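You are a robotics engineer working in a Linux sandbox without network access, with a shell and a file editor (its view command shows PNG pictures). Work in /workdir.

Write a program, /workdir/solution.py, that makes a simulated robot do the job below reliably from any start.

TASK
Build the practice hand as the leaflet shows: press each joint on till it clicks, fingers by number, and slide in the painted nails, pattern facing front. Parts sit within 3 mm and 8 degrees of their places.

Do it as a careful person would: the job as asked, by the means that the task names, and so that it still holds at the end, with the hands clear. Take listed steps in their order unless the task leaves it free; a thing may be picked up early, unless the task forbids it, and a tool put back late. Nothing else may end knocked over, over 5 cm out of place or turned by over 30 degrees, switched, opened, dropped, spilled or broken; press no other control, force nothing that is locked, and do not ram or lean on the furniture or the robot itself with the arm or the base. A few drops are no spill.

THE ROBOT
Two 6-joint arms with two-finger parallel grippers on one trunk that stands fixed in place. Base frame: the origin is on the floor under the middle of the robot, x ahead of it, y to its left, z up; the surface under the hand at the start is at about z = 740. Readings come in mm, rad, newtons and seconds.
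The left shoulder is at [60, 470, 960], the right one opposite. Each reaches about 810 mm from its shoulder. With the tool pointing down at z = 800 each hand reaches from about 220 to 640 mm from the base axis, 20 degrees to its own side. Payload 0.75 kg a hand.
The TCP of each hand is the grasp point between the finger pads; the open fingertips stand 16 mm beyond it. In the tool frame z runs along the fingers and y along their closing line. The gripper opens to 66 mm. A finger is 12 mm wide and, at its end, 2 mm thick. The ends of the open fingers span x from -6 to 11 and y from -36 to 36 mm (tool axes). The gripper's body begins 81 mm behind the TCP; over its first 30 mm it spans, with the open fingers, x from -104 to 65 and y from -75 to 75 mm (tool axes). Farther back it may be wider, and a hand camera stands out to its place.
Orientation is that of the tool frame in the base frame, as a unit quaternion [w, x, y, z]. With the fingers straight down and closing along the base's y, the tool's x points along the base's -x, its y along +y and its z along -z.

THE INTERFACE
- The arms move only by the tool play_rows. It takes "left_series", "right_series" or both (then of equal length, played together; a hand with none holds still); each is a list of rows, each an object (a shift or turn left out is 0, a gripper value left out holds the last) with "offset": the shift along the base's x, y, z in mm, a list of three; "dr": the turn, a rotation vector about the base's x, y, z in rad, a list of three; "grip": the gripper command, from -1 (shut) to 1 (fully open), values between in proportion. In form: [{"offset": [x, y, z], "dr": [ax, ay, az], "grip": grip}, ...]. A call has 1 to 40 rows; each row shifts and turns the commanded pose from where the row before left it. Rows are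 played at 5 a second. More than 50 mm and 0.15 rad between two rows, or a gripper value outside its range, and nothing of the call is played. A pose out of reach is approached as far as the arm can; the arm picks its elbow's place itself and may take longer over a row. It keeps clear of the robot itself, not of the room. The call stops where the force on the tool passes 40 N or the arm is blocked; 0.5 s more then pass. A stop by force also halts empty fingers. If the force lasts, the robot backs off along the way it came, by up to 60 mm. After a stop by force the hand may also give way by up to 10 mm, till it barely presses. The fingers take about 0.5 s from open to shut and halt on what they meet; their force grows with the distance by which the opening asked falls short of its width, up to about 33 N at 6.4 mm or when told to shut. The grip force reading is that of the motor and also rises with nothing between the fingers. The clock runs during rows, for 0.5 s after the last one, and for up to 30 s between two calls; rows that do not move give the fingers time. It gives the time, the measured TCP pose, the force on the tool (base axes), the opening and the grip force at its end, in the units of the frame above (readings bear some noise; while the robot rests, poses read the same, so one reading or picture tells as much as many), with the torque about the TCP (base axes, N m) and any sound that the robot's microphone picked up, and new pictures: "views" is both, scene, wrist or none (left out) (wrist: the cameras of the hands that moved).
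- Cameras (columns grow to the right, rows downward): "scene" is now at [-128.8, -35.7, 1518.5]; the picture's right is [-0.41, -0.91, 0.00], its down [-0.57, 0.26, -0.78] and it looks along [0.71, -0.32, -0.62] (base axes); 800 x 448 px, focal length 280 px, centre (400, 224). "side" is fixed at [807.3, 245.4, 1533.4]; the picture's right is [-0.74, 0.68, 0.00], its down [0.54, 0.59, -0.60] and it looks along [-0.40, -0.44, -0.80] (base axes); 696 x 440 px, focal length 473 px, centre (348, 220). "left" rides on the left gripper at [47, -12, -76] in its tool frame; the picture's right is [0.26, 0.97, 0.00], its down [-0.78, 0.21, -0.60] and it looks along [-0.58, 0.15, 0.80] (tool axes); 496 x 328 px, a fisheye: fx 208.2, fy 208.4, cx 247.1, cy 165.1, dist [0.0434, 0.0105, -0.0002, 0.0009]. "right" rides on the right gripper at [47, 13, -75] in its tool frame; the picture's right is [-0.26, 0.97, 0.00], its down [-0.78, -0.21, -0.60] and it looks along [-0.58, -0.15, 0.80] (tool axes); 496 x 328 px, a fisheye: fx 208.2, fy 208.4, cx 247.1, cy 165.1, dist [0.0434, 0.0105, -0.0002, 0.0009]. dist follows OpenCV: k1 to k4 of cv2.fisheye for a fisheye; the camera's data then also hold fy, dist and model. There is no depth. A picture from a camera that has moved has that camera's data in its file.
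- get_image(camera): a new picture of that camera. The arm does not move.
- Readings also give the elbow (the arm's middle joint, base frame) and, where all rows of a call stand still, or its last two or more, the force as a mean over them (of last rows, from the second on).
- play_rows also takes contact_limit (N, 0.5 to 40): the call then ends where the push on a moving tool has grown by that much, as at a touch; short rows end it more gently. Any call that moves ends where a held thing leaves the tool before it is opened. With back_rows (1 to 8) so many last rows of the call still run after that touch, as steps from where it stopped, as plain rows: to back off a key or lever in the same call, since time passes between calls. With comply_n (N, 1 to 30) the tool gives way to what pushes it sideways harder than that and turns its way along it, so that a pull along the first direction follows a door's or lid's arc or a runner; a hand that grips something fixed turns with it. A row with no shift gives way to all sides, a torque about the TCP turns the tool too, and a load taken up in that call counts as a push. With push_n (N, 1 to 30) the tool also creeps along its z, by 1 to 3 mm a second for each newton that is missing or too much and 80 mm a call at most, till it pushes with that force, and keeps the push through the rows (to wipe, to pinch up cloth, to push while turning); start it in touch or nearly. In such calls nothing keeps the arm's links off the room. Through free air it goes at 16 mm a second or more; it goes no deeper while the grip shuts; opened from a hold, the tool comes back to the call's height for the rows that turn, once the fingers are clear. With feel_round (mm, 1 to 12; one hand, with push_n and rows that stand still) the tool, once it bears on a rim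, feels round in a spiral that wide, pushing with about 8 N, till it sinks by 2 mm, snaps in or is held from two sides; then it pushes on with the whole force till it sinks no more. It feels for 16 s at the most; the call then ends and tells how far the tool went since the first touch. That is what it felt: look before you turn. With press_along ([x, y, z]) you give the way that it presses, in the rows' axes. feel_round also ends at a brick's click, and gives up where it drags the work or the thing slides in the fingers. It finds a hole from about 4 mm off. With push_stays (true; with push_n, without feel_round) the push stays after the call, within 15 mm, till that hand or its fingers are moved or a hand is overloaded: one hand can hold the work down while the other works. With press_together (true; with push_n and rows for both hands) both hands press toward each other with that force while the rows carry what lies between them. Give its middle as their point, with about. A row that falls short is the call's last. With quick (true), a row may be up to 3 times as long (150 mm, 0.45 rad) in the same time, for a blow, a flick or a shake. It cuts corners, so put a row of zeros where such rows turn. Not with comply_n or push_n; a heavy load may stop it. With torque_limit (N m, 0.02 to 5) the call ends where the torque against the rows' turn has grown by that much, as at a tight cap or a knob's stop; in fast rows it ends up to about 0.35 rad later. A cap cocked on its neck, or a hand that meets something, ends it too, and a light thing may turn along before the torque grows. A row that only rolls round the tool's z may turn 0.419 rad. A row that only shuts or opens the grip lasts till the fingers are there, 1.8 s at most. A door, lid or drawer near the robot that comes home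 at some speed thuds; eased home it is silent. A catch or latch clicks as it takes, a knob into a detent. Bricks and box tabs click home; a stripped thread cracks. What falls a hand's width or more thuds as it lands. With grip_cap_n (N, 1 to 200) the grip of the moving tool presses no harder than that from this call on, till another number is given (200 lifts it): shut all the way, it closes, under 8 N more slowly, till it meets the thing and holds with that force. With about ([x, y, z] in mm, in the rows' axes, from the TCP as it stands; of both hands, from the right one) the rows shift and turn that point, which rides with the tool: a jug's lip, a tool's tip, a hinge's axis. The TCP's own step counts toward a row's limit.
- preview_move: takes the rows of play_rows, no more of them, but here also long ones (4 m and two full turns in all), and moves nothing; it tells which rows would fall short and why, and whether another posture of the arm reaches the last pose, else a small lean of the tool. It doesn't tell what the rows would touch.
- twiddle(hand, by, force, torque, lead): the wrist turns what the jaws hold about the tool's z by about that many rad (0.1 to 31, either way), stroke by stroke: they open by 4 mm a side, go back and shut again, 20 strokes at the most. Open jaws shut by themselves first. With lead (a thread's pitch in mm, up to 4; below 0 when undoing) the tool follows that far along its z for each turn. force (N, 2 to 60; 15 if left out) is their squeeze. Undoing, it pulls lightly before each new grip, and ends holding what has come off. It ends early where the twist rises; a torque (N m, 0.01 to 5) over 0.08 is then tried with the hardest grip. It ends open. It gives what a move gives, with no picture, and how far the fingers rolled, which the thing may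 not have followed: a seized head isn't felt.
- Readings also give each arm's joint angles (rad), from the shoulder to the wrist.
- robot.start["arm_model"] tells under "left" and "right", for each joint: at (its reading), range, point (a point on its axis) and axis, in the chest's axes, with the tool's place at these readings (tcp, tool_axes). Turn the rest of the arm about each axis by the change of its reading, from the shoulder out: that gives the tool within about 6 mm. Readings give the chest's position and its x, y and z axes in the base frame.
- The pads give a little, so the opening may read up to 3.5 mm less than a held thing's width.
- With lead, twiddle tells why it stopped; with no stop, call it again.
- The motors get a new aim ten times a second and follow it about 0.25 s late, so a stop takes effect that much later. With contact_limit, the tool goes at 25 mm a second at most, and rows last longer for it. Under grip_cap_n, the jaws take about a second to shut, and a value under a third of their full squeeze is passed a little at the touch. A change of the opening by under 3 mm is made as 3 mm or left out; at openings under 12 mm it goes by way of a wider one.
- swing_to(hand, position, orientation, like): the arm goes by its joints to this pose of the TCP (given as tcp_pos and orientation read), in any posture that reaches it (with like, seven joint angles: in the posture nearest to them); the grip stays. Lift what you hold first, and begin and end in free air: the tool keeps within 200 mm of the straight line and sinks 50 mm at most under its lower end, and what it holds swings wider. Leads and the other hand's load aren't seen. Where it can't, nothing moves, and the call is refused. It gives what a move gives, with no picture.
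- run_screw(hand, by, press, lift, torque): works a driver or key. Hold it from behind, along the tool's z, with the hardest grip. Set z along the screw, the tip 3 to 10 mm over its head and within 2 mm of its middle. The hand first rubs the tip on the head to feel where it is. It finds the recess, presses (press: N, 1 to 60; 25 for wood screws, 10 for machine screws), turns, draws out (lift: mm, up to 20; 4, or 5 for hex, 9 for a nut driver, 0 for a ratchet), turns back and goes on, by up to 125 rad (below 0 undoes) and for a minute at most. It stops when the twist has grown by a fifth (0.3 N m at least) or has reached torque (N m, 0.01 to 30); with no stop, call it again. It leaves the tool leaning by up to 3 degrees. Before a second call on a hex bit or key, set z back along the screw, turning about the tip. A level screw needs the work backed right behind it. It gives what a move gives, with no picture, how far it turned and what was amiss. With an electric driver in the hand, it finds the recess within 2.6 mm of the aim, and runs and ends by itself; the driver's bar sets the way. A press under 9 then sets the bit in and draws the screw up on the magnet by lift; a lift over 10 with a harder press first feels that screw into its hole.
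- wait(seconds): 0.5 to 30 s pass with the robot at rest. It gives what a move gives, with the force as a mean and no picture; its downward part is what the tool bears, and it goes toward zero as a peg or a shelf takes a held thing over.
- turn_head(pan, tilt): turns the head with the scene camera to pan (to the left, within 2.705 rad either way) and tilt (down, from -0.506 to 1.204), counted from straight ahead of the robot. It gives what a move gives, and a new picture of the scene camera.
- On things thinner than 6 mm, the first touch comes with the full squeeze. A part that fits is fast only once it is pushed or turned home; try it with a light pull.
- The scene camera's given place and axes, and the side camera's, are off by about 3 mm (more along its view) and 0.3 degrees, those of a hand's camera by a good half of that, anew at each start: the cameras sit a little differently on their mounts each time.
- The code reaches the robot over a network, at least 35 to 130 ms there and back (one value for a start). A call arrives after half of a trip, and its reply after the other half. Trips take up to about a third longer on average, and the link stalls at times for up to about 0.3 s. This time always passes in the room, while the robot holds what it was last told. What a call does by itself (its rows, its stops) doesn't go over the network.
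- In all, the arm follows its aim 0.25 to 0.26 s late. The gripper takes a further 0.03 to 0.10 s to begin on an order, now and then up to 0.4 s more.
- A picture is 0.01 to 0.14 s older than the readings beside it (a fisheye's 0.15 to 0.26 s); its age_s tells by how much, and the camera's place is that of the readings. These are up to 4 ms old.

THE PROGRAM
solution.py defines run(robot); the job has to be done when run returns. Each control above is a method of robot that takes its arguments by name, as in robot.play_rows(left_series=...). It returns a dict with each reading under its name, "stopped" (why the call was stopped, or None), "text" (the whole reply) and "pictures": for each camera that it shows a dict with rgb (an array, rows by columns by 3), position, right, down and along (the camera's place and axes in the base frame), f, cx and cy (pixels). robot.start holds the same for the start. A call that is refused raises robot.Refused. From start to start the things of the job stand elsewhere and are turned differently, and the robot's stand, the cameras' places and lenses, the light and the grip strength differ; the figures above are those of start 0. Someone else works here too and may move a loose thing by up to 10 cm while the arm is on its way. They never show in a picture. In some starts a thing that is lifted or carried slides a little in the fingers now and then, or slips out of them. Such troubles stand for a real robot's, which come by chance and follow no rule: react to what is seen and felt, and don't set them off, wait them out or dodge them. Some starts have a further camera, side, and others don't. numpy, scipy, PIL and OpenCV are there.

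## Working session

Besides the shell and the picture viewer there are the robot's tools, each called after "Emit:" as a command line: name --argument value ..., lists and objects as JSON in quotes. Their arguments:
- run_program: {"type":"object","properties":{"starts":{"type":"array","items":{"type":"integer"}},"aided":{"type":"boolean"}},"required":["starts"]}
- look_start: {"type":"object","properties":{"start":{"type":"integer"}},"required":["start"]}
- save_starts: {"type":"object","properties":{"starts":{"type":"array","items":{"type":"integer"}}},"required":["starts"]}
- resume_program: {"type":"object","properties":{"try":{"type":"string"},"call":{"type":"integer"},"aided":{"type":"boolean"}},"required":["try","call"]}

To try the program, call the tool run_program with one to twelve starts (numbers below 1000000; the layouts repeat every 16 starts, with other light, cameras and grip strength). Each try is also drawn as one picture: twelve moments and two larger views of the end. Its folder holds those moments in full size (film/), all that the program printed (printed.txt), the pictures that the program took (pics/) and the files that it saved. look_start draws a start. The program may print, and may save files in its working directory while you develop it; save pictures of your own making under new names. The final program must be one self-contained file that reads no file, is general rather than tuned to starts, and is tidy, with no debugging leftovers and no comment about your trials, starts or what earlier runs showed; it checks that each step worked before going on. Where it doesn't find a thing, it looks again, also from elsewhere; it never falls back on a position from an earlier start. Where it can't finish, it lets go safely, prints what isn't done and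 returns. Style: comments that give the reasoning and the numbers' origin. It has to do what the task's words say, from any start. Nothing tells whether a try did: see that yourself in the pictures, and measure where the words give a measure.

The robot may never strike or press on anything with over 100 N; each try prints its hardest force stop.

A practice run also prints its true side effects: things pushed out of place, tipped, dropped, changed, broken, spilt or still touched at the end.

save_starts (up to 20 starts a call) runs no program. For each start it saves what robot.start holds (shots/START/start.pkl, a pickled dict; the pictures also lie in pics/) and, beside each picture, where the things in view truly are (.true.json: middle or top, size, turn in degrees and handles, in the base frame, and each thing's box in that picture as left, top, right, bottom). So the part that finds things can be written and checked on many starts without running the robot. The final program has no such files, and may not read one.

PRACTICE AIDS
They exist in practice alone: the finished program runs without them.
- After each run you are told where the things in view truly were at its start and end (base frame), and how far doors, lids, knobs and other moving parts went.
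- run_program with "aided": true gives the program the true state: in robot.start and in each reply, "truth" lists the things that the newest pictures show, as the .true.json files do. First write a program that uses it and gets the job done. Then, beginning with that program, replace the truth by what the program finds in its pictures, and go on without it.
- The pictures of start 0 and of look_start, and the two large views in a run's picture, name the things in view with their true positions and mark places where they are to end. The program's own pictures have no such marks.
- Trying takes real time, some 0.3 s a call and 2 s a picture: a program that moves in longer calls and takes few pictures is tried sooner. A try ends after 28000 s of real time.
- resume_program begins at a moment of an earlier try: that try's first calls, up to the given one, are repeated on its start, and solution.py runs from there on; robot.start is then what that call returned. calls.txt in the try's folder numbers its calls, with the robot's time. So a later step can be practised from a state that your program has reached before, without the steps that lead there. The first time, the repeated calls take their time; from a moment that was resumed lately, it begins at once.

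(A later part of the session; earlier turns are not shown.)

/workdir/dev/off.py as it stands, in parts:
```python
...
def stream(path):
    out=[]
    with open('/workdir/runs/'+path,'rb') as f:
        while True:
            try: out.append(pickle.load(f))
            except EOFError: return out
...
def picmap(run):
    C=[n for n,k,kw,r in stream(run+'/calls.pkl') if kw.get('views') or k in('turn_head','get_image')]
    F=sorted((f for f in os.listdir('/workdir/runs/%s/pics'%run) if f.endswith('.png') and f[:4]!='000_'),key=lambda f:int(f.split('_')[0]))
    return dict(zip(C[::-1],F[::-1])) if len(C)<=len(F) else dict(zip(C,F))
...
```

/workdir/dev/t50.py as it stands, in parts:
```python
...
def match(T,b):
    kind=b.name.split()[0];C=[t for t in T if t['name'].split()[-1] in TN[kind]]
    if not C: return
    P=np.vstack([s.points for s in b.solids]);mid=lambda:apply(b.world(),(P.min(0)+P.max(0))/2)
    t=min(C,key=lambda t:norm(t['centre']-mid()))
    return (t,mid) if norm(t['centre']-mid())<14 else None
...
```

```bash
cd /workdir; uptime; grep -n "bear\| seat \|heard\|on \(tip\|finger\|palm\|cuff\)\|gripped\|=====" runs/072_start107/notes.txt | cut -d: -f2- | cut -c1-130 | tail -90; grep -v "   look" runs/072_start107/notes.txt | tail -32 | cut -c1-150
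```

```text
 02:43:05 up 1 day,  5:38,  0 users,  load average: 0.07, 0.05, 0.04
[44] ===== cuff t=137
[52] gripped 56.2 [-6.  -8.4  2.3]
[74] bear 3.0 [ 0.9 -0.8 32.4] [ 0.3 -1.   1.6] [-0.4  0.5 -0.4]
[75] bear 6.0 [ 0.7 -1.2 28.4] [3.3 2.6 3.7] [-0.6  0.6 -0.7]
[76] bear 9.0 [ 1.2 -1.9 19.3] [2.6 2.1 3.9] [-0.5  0.2 -0.9]
[77] seat [ 0.9 -2.1 18. ] [4.1 3.4 2.2]
[78] seat [ 1.  -2.  17.1] [1.7 0.9 2.9]
[86] seat [ 0.5 -0.6  0.6] [-5.1 -4.7  4.9]
[87] on cuff [ 0.5 -0.7  0.6 -0.2  0.1 -0. ]
[90] ===== palm t=222
[98] gripped 28.5 [-7.3  2.3  2. ]
[115] gripped 28.1 [1.1 1.  3.4]
[143] bear 6.0 [-1.2 -0.3  0.9] [-1.2 -1.2  7.3] [-1.3  0.1  0.5]
[144] bear 12.0 [-1.3 -0.2  0.8] [ 4.1  1.5 12.9] [-1.4  0.2  0.7]
[145] bear 18.0 [-1.4 -0.3  0.8] [ 3.6  0.7 17.6] [-1.7  0.3  1. ]
[146] bear 24.0 [-1.3 -0.8  0.8] [-3.7 -1.2 22.9] [-1.6  0.1  0.9]
[147] TEXT ['heard: snap'] None
[147] bear 29.0 [-1.2 -0.3 -0.3] [ 5.9  2.9 27.8] [-1.8  0.3  0.9]
[148] on palm [-0.1 -0.3 -0.1  0.4  0.8 -0.8] click
[151] ===== finger 1 t=332
[161] gripped 17.0 [-4.1 -1.9  2.1]
[178] gripped 17.0 [-1.9  1.6  2.7]
[201] gripped 16.6 [-1.5  4.4  2.6]
[228] bear 6.0 [1.1 0.8 1.8] [-7.4  6.6  6.4] [0.4 0.2 0.1]
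[229] bear 12.0 [1.2 1.  1.6] [-5.2  6.7 12.1] [ 0.4 -0.  -0.1]
[230] bear 18.0 [1.2 1.  1.5] [-3.6  7.6 18.5] [ 0.4 -0.1 -0.2]
[231] bear 24.0 [1.2 1.  1.5] [-3.7  8.1 22. ] [ 0.7 -0.3 -0.2]
[232] bear 29.0 [1.3 1.1 1.1] [ 1.5  4.2 26.6] [ 0.9 -0.1 -0.4]
[233] TEXT ['heard: snap'] None
[233] bear 33.0 [ 1.   1.1 -0.6] [-5.7 10.  27.5] [ 0.9 -0.2 -0.3]
[234] on finger 1 [ 1.1  0.6 -0.3 -0.3 -0.3 -0.2] click
[237] ===== finger 2 t=509
[245] gripped 16.6 [0.5 1.4 2.6]
[261] gripped 17.0 [0.  2.6 1.2]
[294] bear 6.0 [ 0.1 -0.   2.3] [-3.6 -2.6  7.8] [-1.5  1.4  0.5]
[295] bear 12.0 [-0.1  0.5  2. ] [ 2.8  2.7 14.8] [-1.7  1.3  0.3]
[296] bear 18.0 [0.1 0.3 1.8] [ 0.7  1.3 20.3] [-1.7  1.1  0.4]
[297] TEXT ['heard: snap'] None
[297] bear 24.0 [0.2 0.1 0.8] [ 3.9  3.9 23.1] [-1.6  1.2  0.4]
[298] on finger 2 [ 0.2 -0.3  1.1  1.2  1.2 -0.3] click
[301] ===== finger 3 t=633
[309] gripped 17.0 [ 1.3 -0.6  2.7]
[335] bear 6.0 [-0.4 -0.2  1.6] [-1.8 -0.6  5.9] [-0.5 -0.3  0.2]
[336] bear 12.0 [-0.4  0.1  1.5] [ 3.8  1.6 15.3] [-0.6 -0.3  0.4]
[337] bear 18.0 [-0.4 -0.1  1.3] [-2.7 -1.4 18.6] [-0.5 -0.5  0.5]
[338] TEXT ['heard: snap'] None
[338] bear 24.0 [-0.4  0.5  0.6] [ 4.   3.  23.5] [-0.6 -0.4  0.4]
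[339] on finger 3 [-0.3  0.2  0.7 -0.2 -0.1 -0.3] click
[342] ===== finger 4 t=709
[350] gripped 16.3 [ 1.1 -0.5  3.1]
[380] bear 6.0 [-0.5  0.5  2.2] [ 2.7 -0.3  8.8] [-0.3 -1.   1.9]
[381] bear 12.0 [-0.6  0.4  2. ] [ 2.9  0.4 15.3] [-0.3 -1.3  2.2]
[382] TEXT ['heard: snap'] None
[382] bear 18.0 [-0.3  0.3  0.8] [ 0.2 -2.4 20.9] [-0.2 -1.5  2.4]
[383] on finger 4 [-0.1  0.1  0.9 -1.2 -0.4 -2. ] click
[386] ===== finger 5 t=786
[394] gripped 16.6 [-4.4 -1.   1.9]
[419] bear 6.0 [ 0.  -0.3  1.5] [-1.4  0.7  7. ] [ 0.1 -0.1 -1.3]
[420] bear 12.0 [-0.  -0.2  1.4] [-0.6 -0.2 12.8] [-0.3 -0.4 -1.2]
[421] bear 18.0 [-0.1 -0.   1.2] [ 4.5  2.6 20.8] [-0.3 -0.5 -1.4]
[422] TEXT ['heard: snap'] None
[422] bear 24.0 [-0.4  0.3  0.4] [ 4.7  1.8 27.6] [-0.2 -0.4 -0.9]
[423] on finger 5 [-0.1 -0.8  0.5 -0.4 -0.5  1.6] click
[426] ===== tip 1 t=858
[434] gripped 17.8 [-2.4 -1.1  0.2]
[450] gripped 17.8 [ 1.9 -0.7  3.1]
[467] gripped 16.6 [-3.7  3.4  3.1]
[500] bear 6.0 [0.3 0.4 6.8] [-4.   3.6  6.9] [-1.2  1.  -1. ]
[501] bear 12.0 [0.3 0.3 6.7] [-2.7  3.8 12. ] [-1.   0.9 -0.8]
[502] bear 18.0 [0.4 0.3 5.1] [-1.8  3.7 18. ] [-0.8  0.6 -1.2]
[503] bear 24.0 [0.2 0.3 4.5] [-4.5  5.2 22.6] [-0.6  0.5 -1.2]
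[504] bear 29.0 [0.  0.4 3.9] [ 3.4  1.6 26.1] [-0.5  0.3 -1.3]
[505] TEXT ['heard: snap'] None
[505] bear 33.0 [ 0.1  0.2 -0. ] [ 4.6  2.3 29.1] [-0.2  0.1 -1.5]
[506] on tip 1 [ 0.  -0.3  0.2  0.6  1.1  1.1] click
[509] ===== tip 5 t=1030
[469] in hand [ 0.5  0.1 -0.5 -0.2 -1.5  0.1]
[472] watch az14 t72 220.0
[475]    locate tip 68/73 [ 1.7  0.2 -0.4 -0.4  1.9  0.6] [59, -14, -41, -25, -22, -10, -23, -27, 37, -11, 4, -8]
[475] miss [ 0.7  2.1  0.2 -1.4 -0.1 -0.4]
[481] to 39.7 [ 0.2  1.1 42.3] [ 6.  -2.6  0.3] owed 2.6
[482] to 39.3 [ 0.3  0.6 40.4] [ 6.8 -3.3 -0.1] owed 3.6
[483] to 37.4 [-0.4 -0.5 36. ] [ 7.8 -3.8 -0.8] owed 2.3
[484] to 33.0 [ 0.2  0.1 34. ] [ 4.9 -1.9 -0.3] owed 3.3
[485] to 31.0 [-0.2 -0.5 29.9] [ 4.3 -1.9  1.1] owed 2.2
[486] to 26.9 [ 0.3 -0.6 27.7] [1.2 0.  1. ] owed 3.0
[487] to 24.7 [ 0.5 -1.  19.8] [-0.9  0.1  2.1] owed 0.0
[488] to 16.8 [-0.6 -0.5 14.9] [-8.2  4.3  0.4] owed 0.0
[490]    locate tip 56/61 [-0.7 -0.1 -0.2 -0.1  1.2  0.2]
[490] check [ 0.3 -1.1  0.  -1.7  0.9  0.1]
[491] to 12.5 [ 0.2  0.8 12.6] [ 3.6 -1.6 -0.1] owed 0.1
[492] to 10.6 [-0.   0.3 11.1] [ 3.3 -2.2  1.5] owed 0.6
[493] to 9.1 [-0.3 -0.3  8.9] [ 3.9 -0.8  0.8] owed 0.0
[494] to 6.9 [0.  0.  7.8] [ 3.4 -0.1  4.7] owed 0.9
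[495] to 5.8 [ 0.  -0.1  7.6] [1.9 1.9 5.2] owed 2.7
[496] to 5.6 [0.2 0.1 7.5] [1.3 1.9 6.8] owed 4.6
[497] to 5.5 [0.2 0.2 6.9] [1.9 0.6 6. ] owed 6.0
[498] to 0.0 [0.3 0.4 6.4] [-0.1  2.7 11. ] owed 6.4
[499] to 0.0 [0.7 0.9 6.8] [-2.6  6.2 13.9] owed 13.2
[500] bear 6.0 [0.3 0.4 6.8] [-4.   3.6  6.9] [-1.2  1.  -1. ]
[501] bear 12.0 [0.3 0.3 6.7] [-2.7  3.8 12. ] [-1.   0.9 -0.8]
[502] bear 18.0 [0.4 0.3 5.1] [-1.8  3.7 18. ] [-0.8  0.6 -1.2]
[503] bear 24.0 [0.2 0.3 4.5] [-4.5  5.2 22.6] [-0.6  0.5 -1.2]
[504] bear 29.0 [0.  0.4 3.9] [ 3.4  1.6 26.1] [-0.5  0.3 -1.3]
[505] TEXT ['heard: snap'] None
[505] bear 33.0 [ 0.1  0.2 -0. ] [ 4.6  2.3 29.1] [-0.2  0.1 -1.5]
[506] on tip 1 [ 0.  -0.3  0.2  0.6  1.1  1.1] click
[509] ===== tip 5 t=1030
```

```bash
cd /workdir; cat > dev/t143.py <<'E'
import re,glob,collections,numpy as np
C=collections.defaultdict(collections.Counter);odd=[]
for f in sorted(glob.glob('/workdir/runs/0[4-7]*/notes.txt')):
    L=open(f).read().split('\n');run=f.split('/')[-2];j=''
    for i,l in enumerate(L):
        m=re.match(r'\[\d+\] ===== (\w+)',l)
        if m: j=m[1]
        m=re.match(r'\[(\d+)\] bear ([\d.]+) \[([^\]]*)\] \[([^\]]*)\]',l)
        if m and j in('palm','finger','tip'):
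            z=float(m[3].split()[2]);snap='snap' in L[i-1]
            if snap: C[j][float(m[2])]+=1
            if z<-2 or float(m[2])>=37: odd.append((run,j,l[:75],snap))
        if 'force on the tool' in l and 'TEXT' in l and j in('palm','finger','tip'): odd.append((run,j,l[:60],'snap' in l))
for j in C: print(j,sorted(C[j].items()))
for o in odd: print(*o)
E
python dev/t143.py; grep -n "def tip_shapes" -A12 src/b_shapes.py; grep -n "^PEG_HEIGHT\|^POCKET\|^FINGER_LENGTH\|^PALM_SEAT" src/*.py; grep -n "def leeway" -A8 src/*.py; sed -n '/^def fit_guess/,/^$/p' src/g_finding.py
```

```text
tip [(12.0, 12), (18.0, 49), (24.0, 55), (29.0, 36), (33.0, 11), (37.0, 3), (52.0, 1)]
palm [(6.0, 1), (18.0, 17), (24.0, 24), (29.0, 7), (33.0, 2)]
finger [(6.0, 3), (12.0, 27), (18.0, 72), (24.0, 52), (29.0, 30), (33.0, 5), (37.0, 1), (41.0, 1)]
044_start20 tip [477] bear 37.0 [-11.3   1.5 -12.2] [ 2.1  2.9 29.1] [-1.1 -0.8 -0.5] True
045_start23 finger [325] bear 37.0 [ 0.7  0.6 -3. ] [ 2.9  4.5 27.9] [0.5 0.3 0.2] False
045_start23 finger [326] TEXT ['stopped in row 4 (left hand): the force on the  False
045_start23 finger [332] TEXT ['stopped in row 5 (left hand): the force on the  False
050_start21 finger [458] bear 37.0 [0.4 0.7 0.5] [-0.9 -2.6 36.2] [-0.6 -0.5  0.9] False
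050_start21 finger [459] TEXT ['stopped in row 3 (right hand): the force on the False
050_start21 finger [470] TEXT ['heard: snap', 'stopped in row 6 (right hand): t True
050_start21 tip [649] bear 33.0 [ -3.4  -1.3 -12.8] [-0.6  5.4 24.8] [-0.2 -3.1 -0.7] False
050_start21 tip [650] bear 37.0 [ -3.2  -0.7 -13.1] [11.4 -0.8 35.8] [ 1.2 -2.9 -0.7] False
050_start21 tip [651] TEXT ['stopped in row 3 (left hand): the force on the  False
050_start21 tip [834] TEXT ['stopped in row 7 (right hand): the force on the False
050_start22 finger [233] bear 37.0 [ 0.4  1.6 -0.1] [-1.7  7.7 34.3] [ 1.4 -0.1 -2.6] True
051_start18 finger [432] bear 33.0 [-2.   0.5 -3.5] [ 3.   2.3 31.1] [-0.6 -1.1  0.8] False
051_start18 finger [433] TEXT ['stopped in row 4 (right hand): the force on the False
051_start18 finger [437] bear 12.0 [-1.4  0.1 -3.8] [ 4.3  4.  10.8] [-0.4 -0.2  0.5] False
051_start18 finger [438] bear 24.0 [-1.3  0.2 -4. ] [ 4.3  4.2 23.7] [-0.7 -0.3  0.4] False
051_start18 finger [439] TEXT ['stopped in row 6 (right hand): the force on the False
051_start18 finger [470] bear 37.0 [0.9 0.  3.1] [ 9.8  6.2 32.2] [-1.8 -0.8  1.5] False
051_start18 finger [471] bear 41.0 [0.9 0.1 2.9] [ 7.4  5.1 38.6] [-2.1 -0.9  1.5] False
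051_start18 finger [472] TEXT ['stopped in row 2 (right hand): the force on the False
051_start18 finger [586] TEXT ['stopped in row 7 (left hand): the force on the  False
052_start32 tip [553] bear 37.0 [0.4 0.1 1.6] [ 9.1 11.6 28.4] [0.3 1.7 1.6] True
056_start49 finger [285] bear 37.0 [0.8 1.2 0. ] [-0.3  7.  32.3] [ 1.  -0.1 -1.9] False
056_start49 finger [286] bear 41.0 [ 0.3  1.1 -1.6] [-8.1 14.6 33.2] [ 0.8 -0.2 -1.9] True
057_start42 tip [600] TEXT ['stopped in row 3 (right hand): the force on the False
061_start47 tip [520] bear 52.0 [ -5.1  -0.7 -13.4] [-4.2  9.9 36.9] [ 0.8 -2.3 -1.2] True
069_start216 tip [975] bear 37.0 [ 0.8  0.5 -1.6] [-2.7  4.6 29.1] [ 0.9 -0.2 -0.2] True
207:def tip_shapes():
208-    def behind_bed(width, depth, y, z):
209-        """The part of an oval that lies behind the nail bed, which is flat at y = -2."""
210-        start = -np.arcsin(((2 + y) / (depth / 2)) ** (2.7 / 2))
211-        angle = np.linspace(start, np.pi - start, 15)
212-        ring = np.c_[np.cos(angle), np.sin(angle)]
213-        return np.c_[np.sign(ring) * np.abs(ring) ** (2 / 2.7) * [width / 2, depth / 2] + [0, y], np.full(15, z)]
214-
215-    return [Solid([oval(*ring, 2.7) for ring in ((17.2, 16.9, 0), (17.8, 17.5, 11), (18.4, 17.5, 23.4))], 'skin'),
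216-            Solid([behind_bed(*ring) for ring in ((18.4, 17.5, 0, 23.4), (17, 16.4, 0, 29), (13.7, 12.4, 0.3, 33),
217-                                                  (8.6, 6.9, 0.6, 35.3))], 'skin', ends=(False, True)), socket(),
218-            Mark(np.roll(oblong(-7.1, 7.1, -6.2, -3.5, 23.4), 1, 0), (0, -0.6, 0.8), 'hole', 'skin', False)]
219-
src/b_shapes.py:140:FINGER_LENGTH = {1: 27.8, 2: 43.7, 3: 52.5, 4: 47.7, 5: 34.6}           # without the peg
src/b_shapes.py:141:PALM_SEAT = {1: (-73.2, 0., 52.1), **{n: ((n - 3.5) * 25.5, 0., 85.1) for n in (2, 3, 4, 5)}}
src/b_shapes.py:142:POCKET = shift(0, -4.1, 14)                                             # a nail's seat in its tip
src/b_shapes.py:144:PEG_HEIGHT, BOARD_THICKNESS = 9., 8.
src/g_finding.py:107:def leeway(pose, mm, degrees, propped):
src/g_finding.py-108-    """What is known of a resting part; a lying one may be propped up on something by so many mm."""
src/g_finding.py-109-    if abs(pose[Z, Z]) > 0.7:
src/g_finding.py-110-        return spread((mm, mm, 0.5), (1, 1, degrees), pose)
src/g_finding.py-111-    return spread((mm, mm, propped), degrees, pose)
src/g_finding.py-112-
src/g_finding.py-113-
src/g_finding.py-114-def holder_under(board, place):
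src/g_finding.py-115-    """The pose of the keyed holder that is at a place, if there is one."""
def fit_guess(views, part, pose, prior, reaches=(6, 4, 3, 2), search=0):
    """Fits a part from a guess. The camera of a kept sight may be a millimetre off, which mustn't count against it."""
    part.pose = pose
    cameras = {view.frame: view.frame.pose for view in views if isinstance(view, Sight)}
    fit = Fit(views, [part], {part: prior, **dict.fromkeys(cameras, spread(0.7, 0.01))}, reaches, search)
    for camera, was in cameras.items():
        camera.pose = was
    return fit
```

```bash
cd /workdir; cat > dev/t144.py <<'E'
from off import *
import glob,re
for f in sorted(glob.glob('/workdir/runs/0[5-7]*/calls.pkl')):
    run=f.split('/')[-2];N=open(f.replace('calls.pkl','notes.txt')).read()
    if 'on nail' not in N: continue
    last={}
    for n,k,kw,r in stream(run+'/calls.pkl'):
        T=r.get('truth') or []
        for t in T:
            c=t['centre']
            if c[2]>880 and t['tilt']<20 and t['name'] in('painted nail','practice fingertip') and abs(c[0]-543)<25:
                last.setdefault(n,[]).append((t['name'][-4:],c,t['yaw'],t['tilt']))
            if t['name']=='practice palm': palm=t['yaw']
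    if not last: continue
    n=max(last,key=lambda n:(len(last[n]),n));E=last[n]
    nails=sorted([e for e in E if e[0]=='nail'],key=lambda e:-e[1][1]);out=[]
    for e in nails:
        tip=min([x for x in E if x[0]!='nail'],key=lambda x:abs(x[1][1]-e[1][1]))
        out.append('%+d/%+d(t%d)'%(e[2]-tip[2],e[2]-palm,e[3]))
    print(run,*out)
E
cd dev; timeout 200 python t144.py; grep -h "confirm nail 1" ../runs/06[01]*/notes.txt | cut -c1-100 | head -30
```

```text
050_start22 +2/+1(t1)
052_start32 +3/+0(t0) +0/-1(t1) -1/-1(t1) -1/-1(t0) +1/+1(t0)
052_start37 +0/+2(t1) +2/+0(t1) +0/-2(t0) +0/-2(t0) +1/-1(t0)
053_start34 +0/+1(t0) +3/+4(t1) +1/-1(t0) +0/+1(t0) +0/+1(t1)
053_start38 -2/-1(t1) +0/-2(t7) +0/-1(t1) -1/-2(t2) -1/-2(t1)
054_start33 +0/+0(t1)
055_start39 -1/+0(t0) +0/-1(t1) +0/-2(t0) +0/-1(t1) +2/+1(t2)
056_start49 -1/+1(t0) +1/+1(t1) +0/+0(t1) -1/+0(t1) -2/-1(t1)
056_start67 +0/+0(t0) +1/+1(t1) -1/-3(t0) +0/+1(t1) -5/-4(t0)
057_start41 +0/-1(t0) -1/-1(t0) +0/-3(t0) -1/-1(t5) -3/-3(t1)
058_start45 -1/+1(t0) +1/-2(t1) +0/-3(t1) -4/-5(t0) -2/-3(t2)
059_start26 -2/-2(t0) -4/-3(t1) +0/-2(t1) -1/-2(t0) -1/-2(t1)
059_start27 +0/+1(t1) -1/-1(t0) +0/-1(t0) +0/+1(t1) -3/-2(t2)
060_start28 -2/+0(t0) +7/+4(t0) -4/-3(t0) +0/-1(t1) +7/+6(t0)
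060_start31 +0/+0(t0) -1/-2(t1) +2/+2(t1) +1/+0(t1) +2/+1(t1)
060_start36 -1/+1(t0) +1/+0(t0) +0/+2(t0) -1/-3(t6) +2/+0(t1)
061_start46 +1/+0(t1) +0/-2(t1) +0/-2(t1) +0/-3(t0) +2/-1(t0)
061_start47 +0/-3(t0) +2/+2(t0) +0/+0(t6) +1/+1(t1) +0/+0(t1)
061_start48 +2/-2(t0) +1/-1(t1) -3/-3(t5) +0/-1(t0) +1/+0(t1)
061_start55 +0/-2(t0) +1/+1(t1) +0/+0(t1) +0/-2(t1) +2/+0(t1)
061_start61 -2/-1(t0) +2/-1(t0) -1/+0(t1) -2/-2(t1) -1/-1(t1)
061_start74 +1/+2(t0) -4/-4(t0) +1/+0(t0) +1/-2(t0) -1/-4(t1)
069_start212 -1/+1(t0) +2/-1(t1) +0/+1(t1) +0/+0(t1)
069_start213 -3/+2(t1) -3/-3(t1)
069_start214 +0/+1(t1) +0/-1(t2)
069_start216 -1/-1(t1) -1/+4(t0) +1/+1(t1)
[936] confirm nail 1 1.0 [-0.2  0.5 -0.7 -0.3 -0.6 -0.5] 47/54
[1150] confirm nail 1 1.0 [ 0.   0.  -0.5  0.2 -0.2 -0.2] 49/54
[1282] confirm nail 1 1.0 [-0.2  0.4 -0.6 -0.8 -0.3 -0.4] 41/51
[1475] confirm nail 1 1.0 [-0.  -0.  -1.1  0.3 -0.6 -0. ] 52/54
[860] confirm nail 1 1.0 [-0.2  0.6 -0.6 -0.8 -0.8 -0.6] 45/53
[1055] confirm nail 1 1.0 [ 0.1  0.  -1.   0.1  0.1 -0. ] 45/54
[959] confirm nail 1 1.0 [-0.3  0.2 -0.8 -0.1 -1.3 -0.3] 41/52
[1149] confirm nail 1 1.0 [ 0.   0.  -1.1  0.3 -0.7 -0.1] 40/54
[1063] confirm nail 1 1.0 [-0.2  0.2 -0.8 -0.4 -1.4 -0.2] 38/52
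[1258] confirm nail 1 1.0 [ 0.  -0.  -1.4  0.3 -0.4 -0. ] 48/54
[938] confirm nail 1 1.0 [ 0.   0.2 -0.6 -1.4 -0.2 -0.2] 43/51
[1120] confirm nail 1 1.0 [ 0.1  0.  -0.9  0.1 -0.  -0.1] 49/54
[977] confirm nail 1 1.0 [-0.2  0.2 -0.7 -1.  -0.6 -0.3] 43/53
[1169] confirm nail 1 1.0 [ 0.  -0.  -1.3  0.2 -0.2 -0.1] 52/54
[958] confirm nail 1 1.0 [-0.2  0.5 -0.3 -0.5 -0.6 -0.6] 46/53
[1153] confirm nail 1 1.0 [ 0.1  0.  -1.4 -0.   0.3 -0.1] 44/54
[1089] confirm nail 1 1.0 [-0.2  0.4 -0.6 -0.2 -1.3 -0.3] 45/53
[1282] confirm nail 1 1.0 [ 0.1  0.1 -1.2  0.1 -0.2 -0.1] 44/54
```

```bash
cd /workdir; sed -n '/^def jaw_shapes/,/^$/p;/^def peg/,/^$/p;/^def dovetail/,/^$/p' src/b_shapes.py; sed -n '/^def leaning/,/^$/p' src/*.py; grep -n "def attach" -A6 src/*.py
```

```text
def dovetail(front, back, depth, z, x=0., y=0., inset=0.):
    """The keyed cross-section of all pegs and holes: wide side to the front."""
    a, b, d = front / 2 - 1.3 * inset, back / 2 - 0.75 * inset, depth / 2 - inset
    return np.array([[-a, -d, z], [a, -d, z], [b, d, z], [-b, d, z]]) + [x, y, 0]

def peg(x, z):
    rings = [dovetail(9, 5.1, 6.4, z + up, x, 0, inset) for up, inset in ((0, 0), (7.2, 0), (PEG_HEIGHT, 0.9))]
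    return Solid(rings, 'white')

def jaw_shapes(side):
    """A jaw is a pointed wedge; its pad lies at y = 0. The sizes are from its silhouettes."""
    rings = [oblong(x0, x1, side * inner, side * outer, z) for z, x0, x1, inner, outer in (
        (-81, -28, 29, 5.7, 29), (-52, -28, 29, 4.6, 27), (-15, -15, 17, 3.1, 14), (5, -5.5, 11, 1.2, 5.8),
        (16, 0.5, 7.5, 0.3, 2))]
    return [Solid(rings[:3], 'robot', drawn=False), Solid(rings[2:], 'robot', drawn=False)]
def leaning(azimuth, tilt, roll=0.):
    """Tool turned from straight down by tilt toward azimuth; at roll 0 its camera is on the low side."""
    return turn(Z, rad(azimuth)) @ turn(Y, np.pi - rad(tilt)) @ turn(Z, rad(roll))

src/b_shapes.py:108:    def attach(self, parent):
src/b_shapes.py-109-        """Rides with another parent from now on, without moving."""
src/b_shapes.py-110-        pose = self.world()
src/b_shapes.py-111-        self.pose, self.parent = (pose if parent is None else inv(parent.world()) @ pose), parent
src/b_shapes.py-112-
src/b_shapes.py-113-
src/b_shapes.py-114-def oval(width, depth, z, power=2., x=0., count=24):
```

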